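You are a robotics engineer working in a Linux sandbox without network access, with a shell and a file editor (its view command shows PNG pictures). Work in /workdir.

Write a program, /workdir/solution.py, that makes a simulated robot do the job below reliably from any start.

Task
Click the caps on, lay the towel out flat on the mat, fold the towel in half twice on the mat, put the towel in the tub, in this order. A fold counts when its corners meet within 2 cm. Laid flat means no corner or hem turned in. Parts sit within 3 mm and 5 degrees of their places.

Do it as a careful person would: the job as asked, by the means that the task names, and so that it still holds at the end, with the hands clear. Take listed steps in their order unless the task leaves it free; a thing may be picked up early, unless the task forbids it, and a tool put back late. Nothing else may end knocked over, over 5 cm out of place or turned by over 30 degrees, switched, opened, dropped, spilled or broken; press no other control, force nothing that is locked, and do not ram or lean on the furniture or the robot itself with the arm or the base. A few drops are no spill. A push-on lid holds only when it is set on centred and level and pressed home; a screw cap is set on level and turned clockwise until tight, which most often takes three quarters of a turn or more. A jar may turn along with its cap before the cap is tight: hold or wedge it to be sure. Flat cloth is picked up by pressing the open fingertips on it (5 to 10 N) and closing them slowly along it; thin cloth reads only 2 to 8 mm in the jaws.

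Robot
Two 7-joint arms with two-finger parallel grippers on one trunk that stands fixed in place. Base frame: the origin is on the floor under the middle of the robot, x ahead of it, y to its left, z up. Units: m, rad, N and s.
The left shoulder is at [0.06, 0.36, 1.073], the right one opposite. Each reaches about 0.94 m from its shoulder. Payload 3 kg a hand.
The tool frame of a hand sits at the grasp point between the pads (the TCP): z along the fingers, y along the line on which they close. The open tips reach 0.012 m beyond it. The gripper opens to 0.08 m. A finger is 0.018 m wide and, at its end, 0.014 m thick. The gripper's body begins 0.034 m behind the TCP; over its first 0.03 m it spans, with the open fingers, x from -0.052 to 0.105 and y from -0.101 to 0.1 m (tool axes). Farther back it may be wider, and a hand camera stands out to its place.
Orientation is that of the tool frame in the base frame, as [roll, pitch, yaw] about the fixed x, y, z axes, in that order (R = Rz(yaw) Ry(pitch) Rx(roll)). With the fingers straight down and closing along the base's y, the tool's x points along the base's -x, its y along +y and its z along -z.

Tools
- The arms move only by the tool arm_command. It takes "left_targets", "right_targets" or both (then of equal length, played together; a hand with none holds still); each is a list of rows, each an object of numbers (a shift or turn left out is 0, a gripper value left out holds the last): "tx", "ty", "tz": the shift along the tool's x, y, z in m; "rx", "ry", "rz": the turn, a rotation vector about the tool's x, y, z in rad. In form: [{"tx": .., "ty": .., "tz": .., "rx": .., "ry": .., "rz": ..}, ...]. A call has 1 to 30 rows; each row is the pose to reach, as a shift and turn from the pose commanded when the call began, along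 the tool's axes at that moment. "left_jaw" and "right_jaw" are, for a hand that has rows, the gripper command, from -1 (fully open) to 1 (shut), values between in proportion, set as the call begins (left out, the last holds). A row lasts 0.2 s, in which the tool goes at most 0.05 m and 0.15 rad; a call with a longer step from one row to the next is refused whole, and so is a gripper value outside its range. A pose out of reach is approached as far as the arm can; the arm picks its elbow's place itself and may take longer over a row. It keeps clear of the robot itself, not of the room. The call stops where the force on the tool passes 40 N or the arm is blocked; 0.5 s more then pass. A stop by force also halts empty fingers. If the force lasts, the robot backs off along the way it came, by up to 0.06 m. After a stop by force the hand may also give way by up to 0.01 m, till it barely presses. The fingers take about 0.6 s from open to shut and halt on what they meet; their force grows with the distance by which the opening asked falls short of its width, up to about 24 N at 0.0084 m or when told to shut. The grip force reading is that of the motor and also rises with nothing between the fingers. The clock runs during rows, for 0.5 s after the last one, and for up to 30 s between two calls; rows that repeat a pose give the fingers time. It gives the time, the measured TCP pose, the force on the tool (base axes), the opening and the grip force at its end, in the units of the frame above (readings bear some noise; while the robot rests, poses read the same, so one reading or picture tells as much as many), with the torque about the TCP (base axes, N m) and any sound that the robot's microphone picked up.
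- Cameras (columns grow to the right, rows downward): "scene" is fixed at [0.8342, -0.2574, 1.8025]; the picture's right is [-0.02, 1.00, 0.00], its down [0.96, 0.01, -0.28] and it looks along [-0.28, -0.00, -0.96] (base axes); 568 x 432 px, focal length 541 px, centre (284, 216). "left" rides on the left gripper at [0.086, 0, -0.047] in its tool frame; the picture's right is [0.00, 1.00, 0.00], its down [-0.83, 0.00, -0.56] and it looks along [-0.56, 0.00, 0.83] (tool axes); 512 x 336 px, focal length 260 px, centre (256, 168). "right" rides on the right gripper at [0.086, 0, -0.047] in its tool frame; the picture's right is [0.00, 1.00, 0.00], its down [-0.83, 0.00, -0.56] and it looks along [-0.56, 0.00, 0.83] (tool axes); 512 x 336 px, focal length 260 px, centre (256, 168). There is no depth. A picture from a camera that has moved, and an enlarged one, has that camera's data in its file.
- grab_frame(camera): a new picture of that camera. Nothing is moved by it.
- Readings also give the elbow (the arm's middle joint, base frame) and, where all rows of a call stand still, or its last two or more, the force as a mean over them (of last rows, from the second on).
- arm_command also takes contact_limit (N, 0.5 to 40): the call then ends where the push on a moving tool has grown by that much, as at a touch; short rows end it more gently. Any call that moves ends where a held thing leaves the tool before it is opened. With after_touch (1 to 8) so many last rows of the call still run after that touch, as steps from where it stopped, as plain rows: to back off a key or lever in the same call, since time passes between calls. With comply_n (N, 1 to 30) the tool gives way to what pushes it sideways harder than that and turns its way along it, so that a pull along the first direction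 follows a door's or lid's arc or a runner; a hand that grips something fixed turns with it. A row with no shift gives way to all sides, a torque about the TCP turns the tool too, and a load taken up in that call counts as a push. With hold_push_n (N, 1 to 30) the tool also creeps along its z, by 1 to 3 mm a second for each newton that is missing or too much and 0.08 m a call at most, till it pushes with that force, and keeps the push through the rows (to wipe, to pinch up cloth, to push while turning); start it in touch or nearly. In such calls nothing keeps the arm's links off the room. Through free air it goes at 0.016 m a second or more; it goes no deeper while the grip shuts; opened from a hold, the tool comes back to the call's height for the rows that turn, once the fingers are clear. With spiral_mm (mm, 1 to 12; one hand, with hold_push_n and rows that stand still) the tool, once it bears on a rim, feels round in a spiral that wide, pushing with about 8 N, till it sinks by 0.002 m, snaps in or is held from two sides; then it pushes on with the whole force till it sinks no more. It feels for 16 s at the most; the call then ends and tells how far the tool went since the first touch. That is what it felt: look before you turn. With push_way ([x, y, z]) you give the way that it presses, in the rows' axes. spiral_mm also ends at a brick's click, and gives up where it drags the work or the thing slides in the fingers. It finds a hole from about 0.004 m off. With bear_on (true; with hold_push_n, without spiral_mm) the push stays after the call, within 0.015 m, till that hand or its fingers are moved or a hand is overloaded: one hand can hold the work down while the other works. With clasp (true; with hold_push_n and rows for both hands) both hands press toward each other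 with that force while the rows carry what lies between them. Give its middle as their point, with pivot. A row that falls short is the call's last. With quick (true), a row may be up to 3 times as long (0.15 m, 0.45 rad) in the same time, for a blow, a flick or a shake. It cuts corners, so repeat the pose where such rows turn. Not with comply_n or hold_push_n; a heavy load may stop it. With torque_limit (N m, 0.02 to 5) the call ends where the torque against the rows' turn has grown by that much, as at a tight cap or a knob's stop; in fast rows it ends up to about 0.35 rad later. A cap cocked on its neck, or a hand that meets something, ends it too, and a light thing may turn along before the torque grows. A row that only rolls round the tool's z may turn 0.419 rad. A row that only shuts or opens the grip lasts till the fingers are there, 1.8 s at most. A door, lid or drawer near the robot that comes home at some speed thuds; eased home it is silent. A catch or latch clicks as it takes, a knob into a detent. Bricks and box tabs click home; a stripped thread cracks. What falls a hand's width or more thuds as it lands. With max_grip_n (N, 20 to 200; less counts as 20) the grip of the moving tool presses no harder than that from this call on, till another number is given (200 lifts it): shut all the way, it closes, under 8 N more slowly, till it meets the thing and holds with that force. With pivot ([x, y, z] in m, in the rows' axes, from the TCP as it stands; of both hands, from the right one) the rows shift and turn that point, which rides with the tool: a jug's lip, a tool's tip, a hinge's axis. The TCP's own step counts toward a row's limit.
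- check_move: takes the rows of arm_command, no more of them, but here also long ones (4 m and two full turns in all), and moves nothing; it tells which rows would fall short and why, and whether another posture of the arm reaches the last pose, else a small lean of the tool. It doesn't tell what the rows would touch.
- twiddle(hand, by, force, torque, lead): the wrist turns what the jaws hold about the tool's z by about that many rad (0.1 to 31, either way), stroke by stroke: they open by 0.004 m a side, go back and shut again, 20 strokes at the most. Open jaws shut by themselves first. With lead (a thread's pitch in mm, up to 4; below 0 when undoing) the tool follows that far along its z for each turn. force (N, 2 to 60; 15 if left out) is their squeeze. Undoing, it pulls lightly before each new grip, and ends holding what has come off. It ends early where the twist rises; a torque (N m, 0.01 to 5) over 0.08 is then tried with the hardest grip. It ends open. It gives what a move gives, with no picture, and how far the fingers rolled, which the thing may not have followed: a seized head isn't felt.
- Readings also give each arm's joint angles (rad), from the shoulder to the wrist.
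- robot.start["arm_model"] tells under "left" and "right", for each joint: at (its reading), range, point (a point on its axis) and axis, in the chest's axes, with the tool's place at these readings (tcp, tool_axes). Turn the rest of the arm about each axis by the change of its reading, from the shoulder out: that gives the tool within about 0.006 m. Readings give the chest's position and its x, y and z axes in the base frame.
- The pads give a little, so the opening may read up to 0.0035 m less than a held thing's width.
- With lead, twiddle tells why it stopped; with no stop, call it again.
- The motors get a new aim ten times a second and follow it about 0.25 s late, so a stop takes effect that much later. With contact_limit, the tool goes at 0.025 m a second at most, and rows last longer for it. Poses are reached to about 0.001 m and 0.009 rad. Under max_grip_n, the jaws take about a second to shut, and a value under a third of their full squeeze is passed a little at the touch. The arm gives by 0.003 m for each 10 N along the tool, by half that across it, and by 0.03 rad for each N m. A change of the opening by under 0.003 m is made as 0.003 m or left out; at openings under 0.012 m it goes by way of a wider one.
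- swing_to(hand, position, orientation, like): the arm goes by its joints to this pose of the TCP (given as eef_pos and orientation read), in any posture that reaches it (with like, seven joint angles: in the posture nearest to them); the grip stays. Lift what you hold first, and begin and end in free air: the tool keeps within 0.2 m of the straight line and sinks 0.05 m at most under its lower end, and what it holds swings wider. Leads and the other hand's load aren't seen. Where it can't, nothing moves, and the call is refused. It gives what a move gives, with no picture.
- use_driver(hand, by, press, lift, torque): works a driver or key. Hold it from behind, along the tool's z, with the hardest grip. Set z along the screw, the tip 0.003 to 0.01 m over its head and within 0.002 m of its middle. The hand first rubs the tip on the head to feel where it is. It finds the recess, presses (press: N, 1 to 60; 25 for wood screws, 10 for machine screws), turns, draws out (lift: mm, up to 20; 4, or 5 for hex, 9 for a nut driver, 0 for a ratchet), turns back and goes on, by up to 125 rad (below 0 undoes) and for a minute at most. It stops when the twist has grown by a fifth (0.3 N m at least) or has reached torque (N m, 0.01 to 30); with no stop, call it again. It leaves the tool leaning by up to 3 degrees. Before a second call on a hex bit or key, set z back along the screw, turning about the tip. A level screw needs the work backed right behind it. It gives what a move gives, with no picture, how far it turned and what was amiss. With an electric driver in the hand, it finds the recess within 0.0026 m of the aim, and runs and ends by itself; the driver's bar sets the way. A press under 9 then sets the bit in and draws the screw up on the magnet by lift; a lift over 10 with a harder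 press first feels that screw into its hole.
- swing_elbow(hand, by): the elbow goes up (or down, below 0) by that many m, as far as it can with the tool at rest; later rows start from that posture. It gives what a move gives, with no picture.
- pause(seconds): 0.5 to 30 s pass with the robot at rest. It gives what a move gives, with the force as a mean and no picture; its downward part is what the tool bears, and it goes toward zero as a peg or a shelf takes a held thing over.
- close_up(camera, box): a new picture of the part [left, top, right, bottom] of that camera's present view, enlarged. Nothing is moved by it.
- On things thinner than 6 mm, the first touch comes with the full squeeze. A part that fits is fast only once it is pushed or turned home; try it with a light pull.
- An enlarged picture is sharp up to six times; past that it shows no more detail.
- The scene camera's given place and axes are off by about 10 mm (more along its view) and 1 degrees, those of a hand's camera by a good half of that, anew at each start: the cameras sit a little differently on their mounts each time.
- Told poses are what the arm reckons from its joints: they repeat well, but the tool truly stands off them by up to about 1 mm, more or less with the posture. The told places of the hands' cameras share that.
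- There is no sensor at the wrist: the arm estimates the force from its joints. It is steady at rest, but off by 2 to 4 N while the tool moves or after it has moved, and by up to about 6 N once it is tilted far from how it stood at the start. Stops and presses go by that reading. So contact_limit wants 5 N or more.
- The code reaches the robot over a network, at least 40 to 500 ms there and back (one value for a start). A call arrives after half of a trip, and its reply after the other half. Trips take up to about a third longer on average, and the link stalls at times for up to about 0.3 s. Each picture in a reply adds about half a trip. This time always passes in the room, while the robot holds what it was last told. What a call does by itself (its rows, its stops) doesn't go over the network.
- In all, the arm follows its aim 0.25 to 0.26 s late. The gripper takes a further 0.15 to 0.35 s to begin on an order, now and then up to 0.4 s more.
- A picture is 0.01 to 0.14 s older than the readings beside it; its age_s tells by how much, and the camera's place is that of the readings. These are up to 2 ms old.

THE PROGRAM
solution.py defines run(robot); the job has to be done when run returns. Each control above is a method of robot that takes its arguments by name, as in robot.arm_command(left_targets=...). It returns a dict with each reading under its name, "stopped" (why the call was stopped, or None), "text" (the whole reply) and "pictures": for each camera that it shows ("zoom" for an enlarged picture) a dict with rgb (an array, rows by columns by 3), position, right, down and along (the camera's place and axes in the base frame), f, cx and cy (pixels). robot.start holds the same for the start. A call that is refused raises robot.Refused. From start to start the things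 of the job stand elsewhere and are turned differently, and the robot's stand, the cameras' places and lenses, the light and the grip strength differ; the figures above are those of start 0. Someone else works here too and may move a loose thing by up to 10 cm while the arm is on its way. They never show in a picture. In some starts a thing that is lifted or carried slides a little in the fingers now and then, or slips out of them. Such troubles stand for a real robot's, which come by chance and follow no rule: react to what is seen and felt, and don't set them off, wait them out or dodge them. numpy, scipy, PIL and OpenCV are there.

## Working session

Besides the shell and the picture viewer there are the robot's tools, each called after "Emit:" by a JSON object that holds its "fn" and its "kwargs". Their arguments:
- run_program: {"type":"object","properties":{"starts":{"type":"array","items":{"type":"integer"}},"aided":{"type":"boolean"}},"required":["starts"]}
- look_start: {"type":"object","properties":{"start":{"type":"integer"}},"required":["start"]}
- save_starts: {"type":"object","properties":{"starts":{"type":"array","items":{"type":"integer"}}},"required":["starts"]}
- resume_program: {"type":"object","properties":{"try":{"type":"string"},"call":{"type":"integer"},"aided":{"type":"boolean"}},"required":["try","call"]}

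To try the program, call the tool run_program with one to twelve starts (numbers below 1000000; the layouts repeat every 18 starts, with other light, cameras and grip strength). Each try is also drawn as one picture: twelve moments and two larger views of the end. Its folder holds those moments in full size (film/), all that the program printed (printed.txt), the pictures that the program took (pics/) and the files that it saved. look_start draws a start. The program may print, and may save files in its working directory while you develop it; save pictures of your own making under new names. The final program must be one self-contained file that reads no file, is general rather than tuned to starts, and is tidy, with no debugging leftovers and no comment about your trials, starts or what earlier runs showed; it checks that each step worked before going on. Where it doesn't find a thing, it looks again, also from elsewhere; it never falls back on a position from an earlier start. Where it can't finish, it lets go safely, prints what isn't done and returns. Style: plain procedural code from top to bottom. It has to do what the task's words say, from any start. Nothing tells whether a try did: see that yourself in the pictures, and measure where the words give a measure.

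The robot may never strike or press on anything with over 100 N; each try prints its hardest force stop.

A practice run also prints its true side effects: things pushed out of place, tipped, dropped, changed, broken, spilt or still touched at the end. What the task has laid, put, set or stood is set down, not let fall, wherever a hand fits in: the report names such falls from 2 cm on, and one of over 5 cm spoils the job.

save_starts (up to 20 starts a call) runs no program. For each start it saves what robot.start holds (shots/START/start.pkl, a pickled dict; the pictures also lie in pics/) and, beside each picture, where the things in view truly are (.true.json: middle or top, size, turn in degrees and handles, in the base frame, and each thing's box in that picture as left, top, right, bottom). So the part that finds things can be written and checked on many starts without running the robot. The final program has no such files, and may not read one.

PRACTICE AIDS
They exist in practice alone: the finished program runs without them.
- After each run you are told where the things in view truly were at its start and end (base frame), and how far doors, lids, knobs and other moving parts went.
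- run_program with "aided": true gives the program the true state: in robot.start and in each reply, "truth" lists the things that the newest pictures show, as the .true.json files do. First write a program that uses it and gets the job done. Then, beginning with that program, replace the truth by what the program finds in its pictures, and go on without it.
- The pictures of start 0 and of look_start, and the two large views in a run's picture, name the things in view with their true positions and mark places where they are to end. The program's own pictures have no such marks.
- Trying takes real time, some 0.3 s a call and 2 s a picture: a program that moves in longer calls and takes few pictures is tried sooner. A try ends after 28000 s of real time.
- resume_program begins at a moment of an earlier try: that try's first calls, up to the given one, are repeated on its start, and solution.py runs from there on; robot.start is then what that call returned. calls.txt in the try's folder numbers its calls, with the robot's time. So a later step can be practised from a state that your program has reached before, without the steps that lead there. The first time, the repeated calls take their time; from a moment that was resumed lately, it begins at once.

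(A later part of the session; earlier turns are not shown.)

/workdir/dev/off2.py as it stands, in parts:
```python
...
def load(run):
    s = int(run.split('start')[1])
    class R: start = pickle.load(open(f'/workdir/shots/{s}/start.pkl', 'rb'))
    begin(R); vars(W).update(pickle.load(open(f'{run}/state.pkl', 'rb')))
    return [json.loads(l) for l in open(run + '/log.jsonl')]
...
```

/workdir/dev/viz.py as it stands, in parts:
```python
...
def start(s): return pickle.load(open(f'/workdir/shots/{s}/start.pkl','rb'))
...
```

```bash
cd /workdir; cat runs/097_start135/notes.txt | cut -c1-700
```

```text
[17 23s] calibrated
[21 27s] survey 4 ((0.418,-0.428),(0.571,-0.432),(0.47,-0.557),(0.372,-0.393)) 0 F
[21 27s] plan <xy=[ 0.418 -0.428] z=0.757 shy=0 lean=0.35 yaw=0.475 tuck=0 merit=0.01036> <xy=[ 0.53  -0.546] z=0.7925 shy=0 lean=0.35 yaw=-1.9 tuck=0.1 merit=0.006949>
[24 35s] seen ([0.002 0.001])
[26 40s] took r z7.2 F2.8 gap18.8 
[28 42s] REFUSED 0 0 it found no way there; nothing moved [-0.442  0.199  0.04   2.56  -2.079 -0.297  1.251] [ 0.674  0.377 -0.854  2.4   -0.12   0.553  1.851] [ 0.443 -0.383  0.856  0.474  0.315  0.158] [ 0.532 -0.496  0.855 -1.9   -0.113 -0.331]
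[28 42s] REFUSED 0 0.04 it found no way there; nothing moved [-0.442  0.199  0.04   2.56  -2.079 -0.297  1.251] [ 0.674  0.377 -0.854  2.4   -0.12   0.553  1.851] [ 0.443 -0.383  0.856  0.474  0.315  0.158] [ 0.572 -0.496  0.855 -1.9    0.418 -0.473]
[28 42s] REFUSED 0 0.08 it found no way there; nothing moved [-0.442  0.199  0.04   2.56  -2.079 -0.297  1.251] [ 0.674  0.377 -0.854  2.4   -0.12   0.553  1.851] [ 0.443 -0.383  0.856  0.474  0.315  0.158] [ 0.612 -0.496  0.855 -1.9    0.469 -0.475]
[29 44s] REFUSED 0.05 0 it found no way there; nothing moved [-0.061  0.127 -0.185  2.407 -2.484 -0.415  1.847] [ 0.674  0.377 -0.854  2.4   -0.12   0.553  1.851] [ 0.462 -0.361  0.906  0.472  0.315  0.158] [ 0.532 -0.496  0.905 -1.9   -0.113 -0.331]
[29 44s] REFUSED 0.05 0.04 it found no way there; nothing moved [-0.061  0.127 -0.185  2.407 -2.484 -0.415  1.847] [ 0.674  0.377 -0.854  2.4   -0.12   0.553  1.851] [ 0.462 -0.361  0.906  0.472  0.315  0.158] [ 0.572 -0.496  0.905 -1.9   -0.113 -0.331]
[29 44s] REFUSED 0.05 0.08 it found no way there; nothing moved [-0.061  0.127 -0.185  2.407 -2.484 -0.415  1.847] [ 0.674  0.377 -0.854  2.4   -0.12   0.553  1.851] [ 0.462 -0.361  0.906  0.472  0.315  0.158] [ 0.612 -0.496  0.905 -1.9    0.566 -0.499]
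[30 45s] REFUSED 0.1 0 it found no way there; nothing moved [ 0.689  0.106 -0.846  2.295 -2.585 -0.548  2.08 ] [ 0.674  0.377 -0.854  2.4   -0.12   0.553  1.851] [ 0.482 -0.337  0.956  0.472  0.315  0.157] [ 0.532 -0.496  0.955 -1.9   -0.113 -0.331]
[30 45s] REFUSED 0.1 0.04 it found no way there; nothing moved [ 0.689  0.106 -0.846  2.295 -2.585 -0.548  2.08 ] [ 0.674  0.377 -0.854  2.4   -0.12   0.553  1.851] [ 0.482 -0.337  0.956  0.472  0.315  0.157] [ 0.572 -0.496  0.955 -1.9   -0.113 -0.331]
[30 45s] REFUSED 0.1 0.08 it found no way there; nothing moved [ 0.689  0.106 -0.846  2.295 -2.585 -0.548  2.08 ] [ 0.674  0.377 -0.854  2.4   -0.12   0.553  1.851] [ 0.482 -0.337  0.956  0.472  0.315  0.157] [ 0.612 -0.496  0.955 -1.9   -0.113 -0.331]
[31 45s] ODD  ['right hand out of reach, approached as far as the arm can: row 1 (row 1: joint 6, 7 at i
[31 46s] REFUSED 0.15 0 it found no way there; nothing moved [ 0.862  0.117 -1.012  2.279 -2.576 -0.574  2.091] [ 0.674  0.377 -0.854  2.4   -0.12   0.553  1.851] [ 0.484 -0.332  0.964  0.474  0.315  0.158] [ 0.532 -0.496  1.005 -1.9   -0.113 -0.331]
[31 46s] REFUSED 0.15 0.04 it found no way there; nothing moved [ 0.862  0.117 -1.012  2.279 -2.576 -0.574  2.091] [ 0.674  0.377 -0.854  2.4   -0.12   0.553  1.851] [ 0.484 -0.332  0.964  0.474  0.315  0.158] [ 0.572 -0.496  1.005 -1.9   -0.113 -0.331]
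[31 46s] REFUSED 0.15 0.08 it found no way there; nothing moved [ 0.862  0.117 -1.012  2.279 -2.576 -0.574  2.091] [ 0.674  0.377 -0.854  2.4   -0.12   0.553  1.851] [ 0.484 -0.332  0.964  0.474  0.315  0.158] [ 0.612 -0.496  1.005 -1.9   -0.113 -0.331]
[32 46s] ODD  ['right hand out of reach, approached as far as the arm can: row 1 (row 1: joint 6, 7 at i
[33 47s] ODD  ['right hand out of reach, approached as far as the arm can: row 1 (row 1: joint 6, 7 at i
[34 48s] bore None
[34 48s] REFUSED 0 0 it found no way there; nothing moved [ 0.939  0.169 -1.133  2.3   -2.477 -0.565  2.091] [-0.134  0.171 -0.015  2.001 -0.056  1.363 -0.127] [ 0.486 -0.342  0.954  0.35   0.321  0.135] [ 0.553 -0.445  0.997  0.    -0.397  0.   ]
[34 48s] REFUSED 0 0.04 it found no way there; nothing moved [ 0.939  0.169 -1.133  2.3   -2.477 -0.565  2.091] [-0.134  0.171 -0.015  2.001 -0.056  1.363 -0.127] [ 0.486 -0.342  0.954  0.35   0.321  0.135] [ 0.593 -0.445  0.997  0.    -0.397  0.   ]
[34 48s] REFUSED 0 0.08 it found no way there; nothing moved [ 0.939  0.169 -1.133  2.3   -2.477 -0.565  2.091] [-0.134  0.171 -0.015  2.001 -0.056  1.363 -0.127] [ 0.486 -0.342  0.954  0.35   0.321  0.135] [ 0.633 -0.445  0.997  0.    -0.397  0.   ]
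[35 48s] ODD  ['right hand out of reach, approached as far as the arm can: row 1 (row 1: joint 6, 7 at i
[35 50s] REFUSED 0.05 0 it found no way there; nothing moved [ 1.007  0.171 -1.197  2.302 -2.471 -0.565  2.091] [-0.134  0.171 -0.015  2.001 -0.056  1.363 -0.127] [ 0.487 -0.34   0.957  0.352  0.328  0.131] [ 0.553 -0.445  1.047  0.    -0.397  0.   ]
[35 50s] REFUSED 0.05 0.04 it found no way there; nothing moved [ 1.007  0.171 -1.197  2.302 -2.471 -0.565  2.091] [-0.134  0.171 -0.015  2.001 -0.056  1.363 -0.127] [ 0.487 -0.34   0.957  0.352  0.328  0.131] [ 0.593 -0.445  1.047  0.    -0.397  0.   ]
[35 50s] REFUSED 0.05 0.08 it found no way there; nothing moved [ 1.007  0.171 -1.197  2.302 -2.471 -0.565  2.091] [-0.134  0.171 -0.015  2.001 -0.056  1.363 -0.127] [ 0.487 -0.34   0.957  0.352  0.328  0.131] [ 0.633 -0.445  1.047  0.    -0.397  0.   ]
[36 50s] ODD  ['right hand out of reach, approached as far as the arm can: row 1 (row 1: joint 6, 7 at i
[36 51s] REFUSED 0.1 0 it found no way there; nothing moved [ 1.021  0.166 -1.211  2.3   -2.468 -0.571  2.093] [-0.134  0.171 -0.015  2.001 -0.056  1.363 -0.127] [ 0.488 -0.339  0.96   0.352  0.332  0.14 ] [ 0.553 -0.445  1.097  0.    -0.397  0.   ]
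[36 51s] REFUSED 0.1 0.04 it found no way there; nothing moved [ 1.021  0.166 -1.211  2.3   -2.468 -0.571  2.093] [-0.134  0.171 -0.015  2.001 -0.056  1.363 -0.127] [ 0.488 -0.339  0.96   0.352  0.332  0.14 ] [ 0.593 -0.445  1.097  0.    -0.397  0.   ]
[36 51s] REFUSED 0.1 0.08 it found no way there; nothing moved [ 1.021  0.166 -1.211  2.3   -2.468 -0.571  2.093] [-0.134  0.171 -0.015  2.001 -0.056  1.363 -0.127] [ 0.488 -0.339  0.96   0.352  0.332  0.14 ] [ 0.633 -0.445  1.097  0.    -0.397  0.   ]
[37 51s] ODD  ['right hand out of reach, approached as far as the arm can: row 1 (row 1: joint 6, 7 at i
[37 52s] REFUSED 0.15 0 it found no way there; nothing moved [ 1.084  0.173 -1.271  2.3   -2.457 -0.572  2.089] [-0.134  0.171 -0.015  2.001 -0.056  1.363 -0.127] [ 0.489 -0.337  0.963  0.353  0.339  0.136] [ 0.553 -0.445  1.147  0.    -0.397  0.   ]
[37 52s] REFUSED 0.15 0.04 it found no way there; nothing moved [ 1.084  0.173 -1.271  2.3   -2.457 -0.572  2.089] [-0.134  0.171 -0.015  2.001 -0.056  1.363 -0.127] [ 0.489 -0.337  0.963  0.353  0.339  0.136] [ 0.593 -0.445  1.147  0.    -0.397  0.   ]
[37 52s] REFUSED 0.15 0.08 it found no way there; nothing moved [ 1.084  0.173 -1.271  2.3   -2.457 -0.572  2.089] [-0.134  0.171 -0.015  2.001 -0.056  1.363 -0.127] [ 0.489 -0.337  0.963  0.353  0.339  0.136] [ 0.633 -0.445  1.147  0.    -0.397  0.   ]
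[38 52s] ODD  ['right hand out of reach, approached as far as the arm can: row 1 (row 1: joint 6, 7 at i
[39 53s] REFUSED 0 0 it found no way there; nothing moved [ 1.077  0.173 -1.267  2.304 -2.454 -0.569  2.082] [-0.167 -0.009  0.009  2.319  0.237  0.91   1.089] [ 0.489 -0.338  0.962  0.353  0.339  0.136] [ 0.551 -0.412  0.981 -1.4   -0.033  0.194]
[39 53s] REFUSED 0 0.04 it found no way there; nothing moved [ 1.077  0.173 -1.267  2.304 -2.454 -0.569  2.082] [-0.167 -0.009  0.009  2.319  0.237  0.91   1.089] [ 0.489 -0.338  0.962  0.353  0.339  0.136] [ 0.591 -0.412  0.981 -1.4   -0.033  0.194]
[39 53s] REFUSED 0 0.08 it found no way there; nothing moved [ 1.077  0.173 -1.267  2.304 -2.454 -0.569  2.082] [-0.167 -0.009  0.009  2.319  0.237  0.91   1.089] [ 0.489 -0.338  0.962  0.353  0.339  0.136] [ 0.631 -0.412  0.981 -1.4   -0.033  0.194]
[40 53s] ODD  ['right hand out of reach, approached as far as the arm can: row 1 (row 1: joint 6, 7 at i
[40 54s] REFUSED 0.05 0 it found no way there; nothing moved [ 1.108  0.166 -1.293  2.302 -2.461 -0.567  2.093] [-0.167 -0.009  0.009  2.319  0.237  0.91   1.089] [ 0.49  -0.336  0.966  0.355  0.347  0.139] [ 0.551 -0.412  1.031 -1.4   -0.033  0.194]
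[40 54s] REFUSED 0.05 0.04 it found no way there; nothing moved [ 1.108  0.166 -1.293  2.302 -2.461 -0.567  2.093] [-0.167 -0.009  0.009  2.319  0.237  0.91   1.089] [ 0.49  -0.336  0.966  0.355  0.347  0.139] [ 0.591 -0.412  1.031 -1.4   -0.033  0.194]
[40 54s] REFUSED 0.05 0.08 it found no way there; nothing moved [ 1.108  0.166 -1.293  2.302 -2.461 -0.567  2.093] [-0.167 -0.009  0.009  2.319  0.237  0.91   1.089] [ 0.49  -0.336  0.966  0.355  0.347  0.139] [ 0.631 -0.412  1.031 -1.4   -0.033  0.194]
[41 54s] ODD  ['right hand out of reach, approached as far as the arm can: row 1 (row 1: joint 6, 7 at i
[41 55s] REFUSED 0.1 0 it found no way there; nothing moved [ 1.15   0.168 -1.332  2.3   -2.456 -0.565  2.091] [-0.167 -0.009  0.009  2.319  0.237  0.91   1.089] [ 0.491 -0.334  0.968  0.354  0.354  0.135] [ 0.551 -0.412  1.081 -1.4   -0.033  0.194]
[41 55s] REFUSED 0.1 0.04 it found no way there; nothing moved [ 1.15   0.168 -1.332  2.3   -2.456 -0.565  2.091] [-0.167 -0.009  0.009  2.319  0.237  0.91   1.089] [ 0.491 -0.334  0.968  0.354  0.354  0.135] [ 0.591 -0.412  1.081 -1.4   -0.033  0.194]
[41 55s] REFUSED 0.1 0.08 it found no way there; nothing moved [ 1.15   0.168 -1.332  2.3   -2.456 -0.565  2.091] [-0.167 -0.009  0.009  2.319  0.237  0.91   1.089] [ 0.491 -0.334  0.968  0.354  0.354  0.135] [ 0.631 -0.412  1.081 -1.4   -0.033  0.194]
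[42 55s] ODD  ['right hand out of reach, approached as far as the arm can: row 1 (row 1: joint 6, 7 at i
[42 56s] REFUSED 0.15 0 it found no way there; nothing moved [ 1.168  0.164 -1.347  2.299 -2.452 -0.571  2.093] [-0.167 -0.009  0.009  2.319  0.237  0.91   1.089] [ 0.492 -0.333  0.97   0.353  0.359  0.143] [ 0.551 -0.412  1.131 -1.4   -0.033  0.194]
[42 56s] REFUSED 0.15 0.04 it found no way there; nothing moved [ 1.168  0.164 -1.347  2.299 -2.452 -0.571  2.093] [-0.167 -0.009  0.009  2.319  0.237  0.91   1.089] [ 0.492 -0.333  0.97   0.353  0.359  0.143] [ 0.591 -0.412  1.131 -1.4   -0.033  0.194]
[42 56s] REFUSED 0.15 0.08 it found no way there; nothing moved [ 1.168  0.164 -1.347  2.299 -2.452 -0.571  2.093] [-0.167 -0.009  0.009  2.319  0.237  0.91   1.089] [ 0.492 -0.333  0.97   0.353  0.359  0.143] [ 0.631 -0.412  1.131 -1.4   -0.033  0.194]
[43 56s] ODD  ['right hand out of reach, approached as far as the arm can: row 1 (row 1: joint 6, 7 at i
[44 58s] REFUSED 0 0 it found no way there; nothing moved [ 1.162  0.161 -1.349  2.306 -2.44  -0.56   2.093] [ 0.032 -0.146  0.012  2.272 -0.051  1.207 -0.234] [ 0.492 -0.334  0.969  0.335  0.364  0.144] [ 0.513 -0.349  1.046  0.3   -0.188 -0.058]
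[44 58s] REFUSED 0 0.04 it found no way there; nothing moved [ 1.162  0.161 -1.349  2.306 -2.44  -0.56   2.093] [ 0.032 -0.146  0.012  2.272 -0.051  1.207 -0.234] [ 0.492 -0.334  0.969  0.335  0.364  0.144] [ 0.553 -0.349  1.046  0.3   -0.188 -0.058]
[44 58s] REFUSED 0 0.08 it found no way there; nothing moved [ 1.162  0.161 -1.349  2.306 -2.44  -0.56   2.093] [ 0.032 -0.146  0.012  2.272 -0.051  1.207 -0.234] [ 0.492 -0.334  0.969  0.335  0.364  0.144] [ 0.593 -0.349  1.046  0.3   -0.188 -0.058]
[45 58s] ODD  ['right hand out of reach, approached as far as the arm can: row 1 (row 1: joint 6, 7 at i
[45 59s] REFUSED 0.05 0 it found no way there; nothing moved [ 1.192  0.169 -1.377  2.302 -2.431 -0.571  2.093] [ 0.032 -0.146  0.012  2.272 -0.051  1.207 -0.234] [ 0.493 -0.332  0.972  0.335  0.364  0.144] [ 0.513 -0.349  1.096  0.3   -0.188 -0.058]
[45 59s] REFUSED 0.05 0.04 it found no way there; nothing moved [ 1.192  0.169 -1.377  2.302 -2.431 -0.571  2.093] [ 0.032 -0.146  0.012  2.272 -0.051  1.207 -0.234] [ 0.493 -0.332  0.972  0.335  0.364  0.144] [ 0.553 -0.349  1.096  0.3   -0.188 -0.058]
[45 59s] REFUSED 0.05 0.08 it found no way there; nothing moved [ 1.192  0.169 -1.377  2.302 -2.431 -0.571  2.093] [ 0.032 -0.146  0.012  2.272 -0.051  1.207 -0.234] [ 0.493 -0.332  0.972  0.335  0.364  0.144] [ 0.593 -0.349  1.096  0.3   -0.188 -0.058]
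[46 59s] ODD  ['right hand out of reach, approached as far as the arm can: row 1 (row 1: joint 6, 7 at i
[46 60s] REFUSED 0.1 0 it found no way there; nothing moved [ 1.253  0.175 -1.435  2.302 -2.426 -0.571  2.093] [ 0.032 -0.146  0.012  2.272 -0.051  1.207 -0.234] [ 0.494 -0.33   0.975  0.336  0.372  0.141] [ 0.513 -0.349  1.146  0.3   -0.188 -0.058]
[46 60s] REFUSED 0.1 0.04 it found no way there; nothing moved [ 1.253  0.175 -1.435  2.302 -2.426 -0.571  2.093] [ 0.032 -0.146  0.012  2.272 -0.051  1.207 -0.234] [ 0.494 -0.33   0.975  0.336  0.372  0.141] [ 0.553 -0.349  1.146  0.3   -0.188 -0.058]
[46 60s] REFUSED 0.1 0.08 it found no way there; nothing moved [ 1.253  0.175 -1.435  2.302 -2.426 -0.571  2.093] [ 0.032 -0.146  0.012  2.272 -0.051  1.207 -0.234] [ 0.494 -0.33   0.975  0.336  0.372  0.141] [ 0.593 -0.349  1.146  0.3   -0.188 -0.058]
[47 60s] ODD  ['right hand out of reach, approached as far as the arm can: row 1 (row 1: joint 6, 7 at i
[47 61s] REFUSED 0.15 0 it found no way there; nothing moved [ 1.288  0.169 -1.468  2.304 -2.417 -0.567  2.086] [ 0.032 -0.146  0.012  2.272 -0.051  1.207 -0.234] [ 0.496 -0.329  0.978  0.336  0.384  0.145] [ 0.513 -0.349  1.196  0.3   -0.188 -0.058]
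[47 61s] REFUSED 0.15 0.04 it found no way there; nothing moved [ 1.288  0.169 -1.468  2.304 -2.417 -0.567  2.086] [ 0.032 -0.146  0.012  2.272 -0.051  1.207 -0.234] [ 0.496 -0.329  0.978  0.336  0.384  0.145] [ 0.553 -0.349  1.196  0.3   -0.188 -0.058]
[47 61s] REFUSED 0.15 0.08 it found no way there; nothing moved [ 1.288  0.169 -1.468  2.304 -2.417 -0.567  2.086] [ 0.032 -0.146  0.012  2.272 -0.051  1.207 -0.234] [ 0.496 -0.329  0.978  0.336  0.384  0.145] [ 0.593 -0.349  1.196  0.3   -0.188 -0.058]
[48 61s] ODD  ['right hand out of reach, approached as far as the arm can: row 1 (row 1: joint 6, 7 at i
[49 62s] UNFINISHED the manifold was not found
```

```bash
cd /workdir; cp dev/a_base_v20.py src/a_base.py; cat > /tmp/t1.py <<'EOF'
import pickle,glob,numpy as np
np.set_printoptions(precision=3,suppress=True)
src=open('solution.py').read()
g={}
exec(src,g)
from types import SimpleNamespace as N
st=pickle.load(open(sorted(glob.glob('shots/27/start.pkl'))[0],'rb'))
g['W'].robot=N(start=st)
print(np.array(st['arm_model']['right']['range']))
for xy,yaw,lean in (((0.418,-0.428),0.475,0.35),((0.471,-0.627),0.225,0.5),((0.372,-0.393),0.475,0.35),((0.372,-0.393),0.475,0.0)):
  h=N(xy=np.array(xy),z=0.757,shy=0,lean=lean,yaw=yaw,tuck=0)
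  for up in (0,0.06,0.1):
    print(xy,up,g['posture']('right',g['holding'](h,up),0))
EOF
python3 /tmp/t1.py; grep -n "^LEANS" src/b_caps.py; grep -h "POSTURE" runs/096_*/notes.txt | head -30
```

```text
[[-2.8623  2.8623]
 [-1.7279  1.7279]
 [-2.8623  2.8623]
 [ 0.1047  3.0369]
 [-2.8623  2.8623]
 [-0.576   3.1241]
 [-3.6477  2.0769]]
(0.418, -0.428) 0 (array([[-0.4197,  0.479 , -0.0788,  2.8062, -0.7687, -0.4703, -0.2156]]), array([0.0003]))
(0.418, -0.428) 0.06 (array([[-0.6211,  0.1422,  0.5652,  2.734 ,  1.6859,  0.1045, -2.218 ]]), array([0.0006]))
(0.418, -0.428) 0.1 (array([[ 0.3249, -0.0638, -0.3851,  2.8527,  1.2792,  0.1595, -1.7906]]), array([0.0005]))
(0.471, -0.627) 0 (array([[-1.4824,  0.7307,  0.7593,  2.5257,  0.1509, -0.1846, -1.2975]]), array([0.0008]))
(0.471, -0.627) 0.06 (array([[-1.0497,  0.3544,  0.5055,  2.4397,  1.3609,  0.1956, -2.149 ]]), array([0.0003]))
(0.471, -0.627) 0.1 (array([[-1.1796,  0.2352,  0.6259,  2.5035,  1.1698,  0.239 , -1.9364]]), array([0.0002]))
(0.372, -0.393) 0 (array([[-0.3387,  0.4677, -0.0556,  2.9769, -0.5218, -0.476 , -0.3843]]), array([0.0468]))
(0.372, -0.393) 0.06 (array([[-0.1656,  0.0434,  0.221 ,  2.8367,  1.9778,  0.144 , -2.3819]]), array([0.0006]))
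(0.372, -0.393) 0.1 (array([[ 0.4678, -0.1843, -0.3909,  2.9769,  1.4389,  0.066 , -1.8317]]), array([0.0037]))
(0.372, -0.393) 0 (array([[-0.1051,  0.2877, -0.0004,  2.9202, -0.0003, -0.0662, -0.5802]]), array([0.]))
(0.372, -0.393) 0.06 (array([[-0.1056, -0.0035,  0.    ,  2.9769, -0.0004,  0.1646, -0.5802]]), array([0.0026]))
(0.372, -0.393) 0.1 (array([[-0.1051, -0.1929, -0.0004,  2.9769, -0.0003,  0.3383, -0.5802]]), array([0.0133]))
10:LEANS = (0.0, 0.2, -0.2, 0.35, -0.35, 0.5)
[252 443s] POSTURE [ 0.05 -0.03 -0.    2.11  0.01  1.36  0.04] [ 0.17 -0.02 -0.12  2.1   0.01  1.36  0.04]
[4 4s] POSTURE [ 0.84 -0.    0.    2.24  0.    1.    0.04] [ 0.72 -0.    0.11  2.24  0.    1.    0.04]
[19 29s] POSTURE [-0.06  0.02 -0.    2.2  -0.03  1.32 -0.06] [ 0.11  0.02 -0.18  2.2  -0.03  1.32 -0.06]
[53 93s] POSTURE [-0.06  0.02 -0.    2.2  -0.03  1.32 -0.06] [ 0.2   0.02 -0.26  2.2  -0.02  1.32 -0.06]
[70 123s] POSTURE [-0.06  0.02 -0.    2.2  -0.03  1.32 -0.06] [ 0.18  0.02 -0.25  2.2  -0.02  1.32 -0.06]
[84 148s] POSTURE [-0.06  0.02 -0.    2.2  -0.03  1.32 -0.06] [ 0.14  0.02 -0.21  2.2  -0.03  1.32 -0.05]
[110 194s] POSTURE [-0.06  0.02 -0.    2.2  -0.03  1.32 -0.06] [ 0.11  0.01 -0.18  2.21 -0.02  1.31 -0.06]
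[151 281s] POSTURE [0.41 0.06 0.03 2.01 0.13 1.35 0.39] [ 0.51  0.06 -0.08  2.01  0.13  1.34  0.39]
[161 302s] POSTURE [0.35 0.34 0.02 1.63 0.1  1.46 0.35] [0.36 0.34 0.02 1.68 0.09 1.35 0.28]
[205 403s] POSTURE [ 0.68  0.18 -0.06  2.44 -0.13  0.71 -3.53] [ 0.57  0.18  0.05  2.44 -0.16  0.71 -3.5 ]
[221 438s] POSTURE [0.41 0.06 0.03 2.01 0.13 1.35 0.39] [ 0.52  0.06 -0.09  2.01  0.13  1.34  0.39]
[231 460s] POSTURE [0.36 0.27 0.03 1.72 0.1  1.43 0.36] [0.42 0.35 0.   1.82 0.06 1.11 0.26]
[2 1s] POSTURE [ 0.73  0.08 -0.03  2.05 -0.08  1.08 -0.75] [ 0.62  0.08  0.09  2.05 -0.09  1.08 -0.75]
[4 5s] POSTURE [0.83 0.01 0.   2.23 0.   1.   0.03] [0.69 0.   0.15 2.23 0.   1.   0.04]
[19 34s] POSTURE [-0.06  0.02 -0.    2.2  -0.03  1.32 -0.06] [ 0.16  0.02 -0.23  2.2  -0.02  1.32 -0.06]
[40 74s] POSTURE [-0.08 -0.01  0.    2.94  0.    0.21 -0.06] [ 0.02 -0.02 -0.1   2.95  0.    0.21 -0.06]
[98 194s] POSTURE [-0.06  0.02 -0.    2.2  -0.03  1.32 -0.06] [ 0.09  0.01 -0.16  2.21 -0.03  1.31 -0.06]
[219 470s] POSTURE [0.5  0.08 0.04 1.98 0.15 1.34 0.49] [0.36 0.09 0.18 1.98 0.14 1.34 0.5 ]
[225 478s] POSTURE [ 0.51 -0.    0.01  2.04  0.15  1.37  0.48] [ 0.33 -0.    0.19  2.04  0.15  1.37  0.47]
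[275 577s] POSTURE [0.5  0.02 0.02 2.06 0.15 1.33 0.46] [0.39 0.02 0.13 2.06 0.15 1.33 0.47]
[281 586s] POSTURE [0.52 0.01 0.02 2.02 0.15 1.37 0.48] [0.38 0.   0.15 2.02 0.15 1.37 0.48]
[308 641s] POSTURE [ 0.62 -0.08 -0.03  2.17  0.17  1.3   0.53] [ 0.48 -0.08  0.12  2.17  0.18  1.3   0.52]
[350 727s] POSTURE [ 0.64 -0.01  0.01  2.1   0.19  1.3   0.58] [ 0.53 -0.01  0.12  2.1   0.18  1.3   0.58]
[71 135s] POSTURE [-0.49  0.1  -0.06  2.11 -0.21  1.28 -0.46] [-0.34  0.1  -0.22  2.12 -0.2   1.27 -0.47]
[301 578s] POSTURE [-0.26  0.01 -0.    2.73 -0.    0.4   0.45] [-0.47  0.01  0.21  2.72 -0.01  0.41  0.47]
[58 87s] POSTURE [-0.49  0.1  -0.06  2.11 -0.21  1.28 -0.46] [-0.6   0.1   0.05  2.11 -0.22  1.28 -0.45]
[102 150s] POSTURE [-0.28  0.22 -0.    2.57  0.    0.35 -0.26] [-0.29  0.24 -0.02  2.53  0.01  0.37 -0.15]
[514 845s] POSTURE [ 0.12 -0.02 -0.    2.78  0.    0.39  0.34] [-0.03 -0.03  0.15  2.78  0.01  0.39  0.33]
[15 19s] POSTURE [-0.05  0.03  0.11  2.53  0.15  0.61  1.14] [ 0.22  0.03 -0.15  2.53  0.17  0.61  1.13]
[211 429s] POSTURE [0.27 0.43 0.02 1.49 0.07 1.51 0.27] [0.29 0.41 0.01 1.66 0.05 1.25 0.11]
```

```bash
cd /workdir; sed -n 1,75p src/b_caps.py; ls shots/27 shots/27/pics; python3 -c "
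import json,glob
for f in glob.glob('shots/27/pics/*scene*.true.json'): print(open(f).read()[:1500])"; grep -ln "holds_at" dev/*.py; nproc
```

```text
# ---------------------------------------------------------------- finding caps and ports

CAP_RADIUS = 0.010
CAP_HEIGHT = 0.017
PORT_TOP = 0.7875
CAP_HOLD = 0.757                # height of the TCP at a cap on the table
CAP_SEATED = 0.7925             # and with that cap home on its port
LEANS = (0.0, 0.2, -0.2, 0.35, -0.35, 0.5)
PORT_PLACES = 0.038 * np.array([-1.5, -0.5, 0.5, 1.5])
MANIFOLD = np.array([[-0.075, 0.075, -0.02, 0.02, 0.77],
                     *([place - 0.01, place + 0.01, -0.01, 0.01, 0.793] for place in PORT_PLACES)])


def yellow(view):
    """Where a picture shows the yellow of the caps or the brass of the ports."""
    r, g, b = channels(view)
    return (np.minimum(r, g) - b > 0.22 * np.maximum(r, g) + 4) & (g > 0.68 * r) & (g < 1.1 * r)


def disc_mean(image, radius, inner=0.0):
    """The mean of an image over a disc or ring (in cells) round each point."""
    span = np.arange(-int(radius), int(radius) + 1)
    distance = np.hypot(*np.meshgrid(span, span))
    kernel = np.float32((distance <= radius) & (distance >= inner))
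    return cv2.filter2D(np.float32(image), -1, kernel / kernel.sum(), borderType=cv2.BORDER_CONSTANT)


def cylinder_mask(view, xy, low, high, radius):
    """The pixels that an upright cylinder covers."""
    rim = xy + radius * toward(np.linspace(0, 2 * np.pi, 16, endpoint=False)).T
    pixels = project(view, np.vstack([np.c_[rim, [z] * 16] for z in (low, high)]))
    mask = np.zeros(view.rgb.shape[:2], np.uint8)
    return cv2.fillConvexPoly(mask, cv2.convexHull(np.int32(np.clip(pixels, -1e4, 1e4) * 8)), 1, shift=3) > 0


def find_bore(view, near, within=0.004):
    """The middle of an open port's dark bore near a point, or None."""
    cell, half = 0.00025, within + 0.008
    corner = near - half
    r, g, _ = channels(view)
    light = from_above(view, r + g, corner, (2 * half,) * 2, PORT_TOP, cell)
    core, rim = disc_mean(light, 0.002 / cell), disc_mean(light, 0.0062 / cell, 0.0046 / cell)
    offsets = np.stack(np.indices(light.shape), -1) * cell - half
    darkness = np.where(np.linalg.norm(offsets, axis=-1) < within, core / (rim + 1), 9)
    best = np.unravel_index(darkness.argmin(), light.shape)
    if darkness[best] > 0.6 or core[best] == 0:
        return None
    middle = offsets[best]
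    for _ in range(3):
        bore = (np.linalg.norm(offsets - middle, axis=-1) < 0.0046) & (light < 0.7 * core[best] + 0.3 * rim[best])
        if not bore.any():
            return None
        middle = offsets[bore].mean(0)
    return near + middle


def row_of_ports(spots):
    """The places of four evenly spaced ports that lie nearest to four spots."""
    return np.mean(spots, 0) + np.outer(PORT_PLACES, unit(PORT_PLACES @ spots))


def find_ports(view):
    """Find the manifold as an evenly spaced row of four yellow spots; tells which ports are open."""
    cell, corner = 0.001, W.mat + [-0.3, -0.42]
    spots = from_above(view, np.float32(yellow(view)), corner, (0.56, 0.5), PORT_TOP - 0.008, cell)
    score = cv2.GaussianBlur(disc_mean(spots, 9) - disc_mean(spots, 20, 14), (0, 0), 2)
    peaks = corner + cell * np.argwhere((score == cv2.dilate(score, np.ones((21, 21)))) & (score > 0.15))
    best, least = None, 0.006
    for a, b in itertools.combinations(peaks, 2):
        spots = peaks[np.linalg.norm(row_of_ports([a, a, b, b])[:, None] - peaks, axis=-1).argmin(1)]
        misfit = np.linalg.norm(row_of_ports(spots) - spots, axis=1).max()
        if "manifold" in W.things:
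            misfit += min(0.002, 0.1 * np.linalg.norm(spots.mean(0) - W.things["manifold"][0])) - 0.002
shots/27:
pics
start.pkl

shots/27/pics:
000_left.json
000_left.png
000_left.true.json
000_right.json
000_right.png
000_right.true.json
000_scene.json
000_scene.png
000_scene.true.json
{"time_s": 0.0, "things": [{"name": "glue manifold", "centre": [0.58, -0.519, 0.763], "size": [0.15, 0.04, 0.047], "yaw": -151.0, "tilt": 0, "foot_top_z": [0.74, 0.787], "box": [100, 275, 175, 345]}, {"name": "yellow port cap", "centre": [0.47, -0.557, 0.749], "size": [0.02, 0.02, 0.017], "yaw": -110.0, "tilt": 0, "foot_top_z": [0.74, 0.757], "box": [98, 257, 111, 269]}, {"name": "yellow port cap", "centre": [0.372, -0.393, 0.749], "size": [0.02, 0.02, 0.017], "yaw": 66.0, "tilt": 0, "foot_top_z": [0.74, 0.757], "box": [166, 185, 177, 197]}, {"name": "yellow port cap", "centre": [0.572, -0.432, 0.749], "size": [0.02, 0.02, 0.017], "yaw": -64.0, "tilt": 0, "foot_top_z": [0.74, 0.757], "box": [175, 285, 187, 297]}, {"name": "yellow port cap", "centre": [0.418, -0.428, 0.749], "size": [0.02, 0.02, 0.017], "yaw": 24.0, "tilt": 0, "foot_top_z": [0.74, 0.757], "box": [155, 211, 167, 223]}, {"name": "towel", "centre": [0.69, 0.085, 0.755], "corners": [[0.792, 0.115, 0.768], [0.744, 0.186, 0.75], [0.613, 0.106, 0.763], [0.691, -0.011, 0.741]], "top_z": 0.792, "own_corners": [[0.668, 0.085, 0.741], [0.657, 0.012, 0.749], [0.654, 0.031, 0.752], [0.738, 0.179, 0.741]], "lies_open": 0.27, "box": [409, 215, 516, 303]}, {"name": "mat", "top": [0.59, -0.205, 0.741], "size": [0.36, 0.36], "yaw": -90.0}, {"name": "tub", "top": [0.49, 0.12, 0.744], "size": [0.192, 0.192], "yaw": -90.0}, {"name": "tub", "centre": [0.49, 0.12, 0.765], "size": [0.2, 0.2, 0.05], "yaw": -90.0, "tilt": 0, "foot_top_
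dev/t1.py
2
```

```bash
cd /workdir; grep -v "POSTURE" runs/096_start128/notes.txt | cut -c1-150 | sed -n '28,140p'
```

```text
[82 145s] bore None
[86 151s] survey 1 () 3 T
[95 166s] survey 1 ((0.6,-0.133)) 3 F
[95 166s] plan <xy=[ 0.6   -0.133] z=0.757 shy=0 lean=0 yaw=-0.025 tuck=0 merit=0.01199> <xy=[ 0.477 -0.24 ] z=0.7925 shy=0 lean=0 yaw=-1.025 tuck=0 m
[98 171s] seen ([ 0.002 -0.001])
[100 177s] took r z4.8 F2.0 gap18.9 
[104 181s] bore [ 0.001 -0.002]
[105 185s] touch 3 r z50.9 F1.0 gap18.9 STOP
[106 185s] ODD row 10 (right hand): it sank and bears again, or is held from tw 
[106 190s] pressed {'spiral_mm': 4} 4 r z41.4 F2.4 gap18.9 STOP
[112 197s] survey 0 () 4 F
[112 197s] CAPS 4
[113 197s] tub [-0.1   0.32] 0.007211 ([-0.1    0.324])
[120 208s] SEEN 0.271 [198. 178. 122. 153.] [ 0. 12. 42.  0.] bow 26.9 off 515
[127 226s] pinch X [2. 0.] 0 lean0.0 l z0.5 F1.0 gap4.6 
[131 239s] did one
[134 243s] tail 0.3706 0.235 0.4161 0
[134 243s] pair (0,1) None
[134 243s] pair (10,1) ((3.653,1.241),0,<x=(-0.1,0.14) y=0.08 lean=0 turned=F back=0 length=0.235 slack=0>)
[142 264s] pinch X [0. 0.] 0 lean0.0 r z1.1 F3.1 gap2.0 
[145 270s] hang 0.407
[145 270s] lay 0.001 <x=(-0.12,0.11) y=0.07 lean=0 turned=F back=0 length=0.235 slack=0>
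[149 280s] did tips
[153 288s] tail 0.389 0.3422 0.4459 1
[158 300s] stroke r y0.7 l0.0 g0 s65 F[-2. -1.  6.]
[159 301s] did bared
[161 302s] ODD ft hand): the held thing left the tool; the commanded pose is no 
[163 306s] SEEN 0.192 [178. 143. 106. 106.] [ 0.  0.  0. 26.] bow 17.3 off 146
[172 326s] pinch X [ 5. -4.] 0 lean0.0 l z3.9 F1.0 gap2.9 
[175 338s] did one
[178 341s] tail 0.2377 0.6558 0.2848 0
[180 344s] did None
[188 357s] SEEN 0.298 [258. 244. 123. 127.] [39. 27.  0. 54.] bow 42.1 off 386
[196 380s] pinch X [-1. -1.] 0 lean0.0 l z1.8 F0.3 gap2.9 
[200 394s] did one
[203 398s] tail 0.3869 0.0009755 0.378 0
[203 398s] pair (20,1) ((4.254,-2.194),0,<x=(-0.1,0.14) y=0.08 lean=0 turned=F back=0 length=0.235 slack=0>)
[211 420s] pinch X [2. 0.] 0 lean0.2 r z3.5 F4.2 gap6.8 
[215 428s] hang 0.406
[215 428s] lay 0.001 <x=(-0.12,0.11) y=0.07 lean=0 turned=F back=0 length=0.235 slack=0>
[219 437s] did tips
[223 446s] tail 0.3938 0.02859 0.3768 1
[228 457s] stroke r y0.3 l0.0 g0 s65 F[-2. -2.  7.]
[229 458s] did bared
[231 460s] ODD ght hand): the held thing left the tool; the commanded pose is n 
[233 463s] tail 0.3315 0.2567 0.4212 0
[235 466s] did None
[246 482s] SEEN 0.434 [246. 349. 184. 132.] [ 4. 40.  0. 15.] bow 23.7 off 313
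[254 504s] pinch R [-2. -3.] 0 lean0.0 l z3.3 F7.8 gap2.3 
[257 516s] did one
[260 519s] tail 0.3544 0.1758 0.4104 0
[260 519s] pair (2,1) ((2.022,-3.074),0,<x=(-0.1,0.14) y=0.08 lean=0 turned=F back=0 length=0.2 slack=0>)
[267 535s] ridge 2.5 r z2.7 F4.6 gap2.5 
[268 539s] hang 0.286
[272 547s] did aslant
[276 554s] tail 0.3172 4.22e-05 0.4993 1
[276 554s] pair (1,9) None
[278 568s] did None
[289 581s] SEEN 0.518 [149. 316. 281. 525.] [ 25.  14. 147.  50.] bow 72.5 off 284
[297 602s] pinch R [-4. -4.] 0 lean0.0 l z2.7 F6.7 gap2.7 
[302 615s] did one
[310 627s] SEEN 0.475 [332. 337. 210. 108.] [ 26. 115.  26.   2.] bow 75.7 off 415
[318 649s] pinch R [ 9. -3.] 0 lean0.0 l z2.7 F5.6 gap3.2 
[322 664s] did one
[325 668s] tail 0.2982 9.225e-05 0.2841 0
[327 671s] did None
[335 683s] SEEN 0.346 [150. 140. 182. 359.] [ 0. 22.  0. 32.] bow 20.5 off 412
[343 704s] pinch X [-13.  13.] 0 lean0.1 l z2.3 F1.3 gap2.7 
[346 716s] did one
[349 719s] tail 0.3253 0.000924 0.359 0
[351 723s] did None
[359 734s] SEEN 0.355 [349. 314. 119. 130.] [ 0. 82. 20. 42.] bow 57.1 off 349
[367 755s] pinch R [  2. -13.] 0 lean0.1 l z5.5 F6.4 gap2.6 
[371 770s] did one
[374 774s] tail 0.2988 0.01688 0.3653 1
[376 782s] did None
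[385 800s] SEEN 0.443 [294. 340. 140. 158.] [53.  0. 65. 27.] bow 44.4 off 425
[392 818s] pinch R [-5.  0.] 0 lean0.0 l z2.8 F5.9 gap2.7 
[396 832s] did one
[399 836s] tail 0.3349 7.915e-05 0.4483 0
[401 839s] did None
[409 851s] SEEN 0.523 [343. 331. 140. 168.] [33. 37. 18. 64.] bow 45.3 off 411
[417 874s] pinch X [1. 4.] 0 lean0.1 l z5.4 F0.1 gap4.4 
[422 890s] did one
[425 893s] tail 0.3415 0.005674 0.5104 1
[425 893s] pair (2,1) ((2.119,-2.192),0,<x=(-0.1,0.14) y=0.08 lean=0 turned=F back=0 length=0.2 slack=0>)
[432 910s] ridge 2.5 r z2.4 F4.9 gap2.2 
[433 913s] hang 0.266
[437 922s] did aslant
[441 928s] tail 0.307 0.0017 0.4484 0
[443 931s] did None
[451 943s] SEEN 0.457 [172. 313. 210. 186.] [21.  0. 51.  0.] bow 47.0 off 226
[459 963s] pinch R [  1. -16.] 0 lean0.0 l z3.8 F7.3 gap2.3 
[462 973s] did one
[465 976s] tail 0.278 0.0001055 0.3307 0
[467 980s] did None
[468 980s] UNFINISHED cap
```

```bash
cd /workdir; grep -n "^def \|^[A-Z_]* =" src/c_cloth.py; sed -n '/^def plan_hands/,/^def go_above/p' src/c_cloth.py; sed -n '/^def spread_towel/,$p' src/c_cloth.py
```

```text
5:CELL = 0.001
6:TOWEL_SIDE = 0.29
7:DIAGONAL = 0.415
8:TUB_RIM = 0.79
9:TUB = np.array([[-0.1, 0.1, -0.1, -0.094, TUB_RIM], [-0.1, 0.1, 0.094, 0.1, TUB_RIM],
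13:def red(view):
19:def unhidden(view):
33:def bench_map(view, mask, z=MAT_TOP + 0.002):
39:def towel_in(maps, near=None):
57:def corners_of(outline):
75:def tucked_corners(outline):
93:def line_through(points):
100:def crossing(first, second):
106:def frame_of(outline):
120:def cover_of(outline):
125:def towel_view(side):
135:def wrinkles_in(view, maps):
143:def is_smooth(xy, radius):
147:def see_towel():
169:def tub_in(view):
185:def see_tub():
203:TOUCH = MAT_TOP + TIP + 0.0015  # height of the TCP with the fingertips on one layer of cloth
204:BITE = 0.017                    # how far from a corner's tip the fingers take it
205:RIDGE = 0.047                   # the opening with which they pinch up an even ridge
208:def middle_yaw(side, xy):
213:def in_yaw_range(side, xy, yaw):
218:def holding_pose(side, xy, z, yaw, lean=(0.0, 0.0)):
224:def low_poses(side, xy, closing, turns, gap, shifts=((0.0, 0.0),), rise=0.0):
240:def grips_at(side, corner, bite=BITE):
253:def top_grips(side, corner, inset=0.05):
260:def hem_grips(side, xy, along):
265:def touch_down(poses, force):
275:def bear_down(poses, depth=0.0015):
283:def slide_to(aims, depth):
293:def set_jaws(sides, gap, rows=2, **options):
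300:def finish_shutting(sides, **options):
309:def pinch_ridges(grips, depth=0.0025, doubled=None):
329:def pinch(side, grip, tuck=0.0):
366:def let_go(*sides):
371:def plan_hands(options, styles, ways_of):
389:def go_above(grips, tucks, above=0.035):
397:def presses_at(side, xy, shift, rise=0.0):
404:def spreads_at(side, xy, shift, out):
410:def stroke(options, depth):
435:def slide(xy, shift):
444:def put_down(sides):
454:def carry(ways, **options):
469:def laying(first, last, length):
477:def lane():
485:def one_hand_way(side, grip, first, last):
494:def hang_by_one(corners, keep, grips_of):
514:def two_hand_ways(grips, style, span=None):
544:def doubling_styles(length):
551:def hem_styles(far):
559:def apart(poses):
563:def stretch(length):
573:def hem_pairs(outline, corners, rather_far=False):
588:def held_corner(outline):
594:def beside_corner(outline, corner):
605:def hang_by_two(options, styles, length=None):
642:def hang_by_hem(pair):
648:def named(frame):
654:def draw_apart(outline, left, right, inward, spare):
673:def missing_tip(outline, corner):
686:def flatness(outline):
699:def mend_corner(outline, seen):
715:def draw_to_middle(seen):
726:def smooth_out(outline):
763:def next_hang(outline, last):
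787:def likely_corners(outline, last):
803:def spread_towel(last):
837:def shake_out():
def plan_hands(options, styles, ways_of):
    """One of each hand's grips, the elbows' tucks and the first style for which the arms have room, or None."""
    choices, resting = [], {side: joints_of(side) for side in SIDES}
    ranks = sorted(itertools.product(*(range(len(grips)) for grips in options.values())), key=sum)
    for choice, tucks in itertools.product(ranks, ({"left": 0.0, "right": 0.0}, {"left": 0.0, "right": 0.12})):
        grips = {side: options[side][i] for side, i in zip(options, choice)}
        starts = {side: posture(side, grip.pose, tucks[side])[0][0] for side, grip in grips.items()}
        if room_between({**resting, **starts})[0] > 0.005:
            choices.append((grips, tucks, starts))
        if len(choices) == 8:
            break
    for style in styles:
        for grips, tucks, starts in choices:
            if way_room(ways_of(grips, style), starts) > 0.001:
                return grips, tucks, style
    return None


def go_above(grips, tucks, above=0.035):
def spread_towel(last):
    """Lay the towel out flat on the mat; returns its corners.

    Hung by one corner and drawn out, it ends in the opposite one. Hung from there too and laid down doubled, it shows
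    a third corner, and so it can be hung by a hem. `last` names the way in which it was last hung.
    """
    strays = holds = hems = widest = 0
    while W.now["t"] < W.deadline:
        outline = see_towel()
        if holds_cloth("left"):
            step, holds = next_hang(outline, last) if holds < 5 else None, holds + 1
            if step is None:
                snap('letgo', W.view, outline)
                let_go("left")
            last, strays = step or last, strays + (step is None)
            say('did', step)
            continue
        outline, flat = smooth_out(outline)
        if flat:
            own('FLAT')
            return named(frame_of(outline))
        cover = cover_of(outline)
        holds, hems, widest = 0, hems + (1 if cover > widest + 0.03 else 2), max(widest, cover)
        other_hem = last == "hem" and (cover < 0.88 or hems > 1) and not W.leading
        pairs = hem_pairs(outline, corners_of(outline), other_hem)
        if cover > 0.55 and hems < 7 and any(map(hang_by_hem, pairs)):
            last = "hem"
        else:
            hang_by_one(*likely_corners(outline, last), top_grips if strays % 3 == 2 else grips_at)
            last, hems, widest = "one", 0, 0
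        say('did', last)
    raise Unfinished("the towel could not be laid out flat")


def shake_out():
    """Undo folds: hang the towel from its uppermost layer, far enough from the hems to leave the corners uncreased."""
    outline = see_towel()
    if cover_of(outline) < 0.62:
        corners = sorted(corners_of(outline), key=lambda corner: corner.xy.sum())
        hang_by_one(corners, False, lambda side, corner: top_grips(side, corner, 0.085))
```

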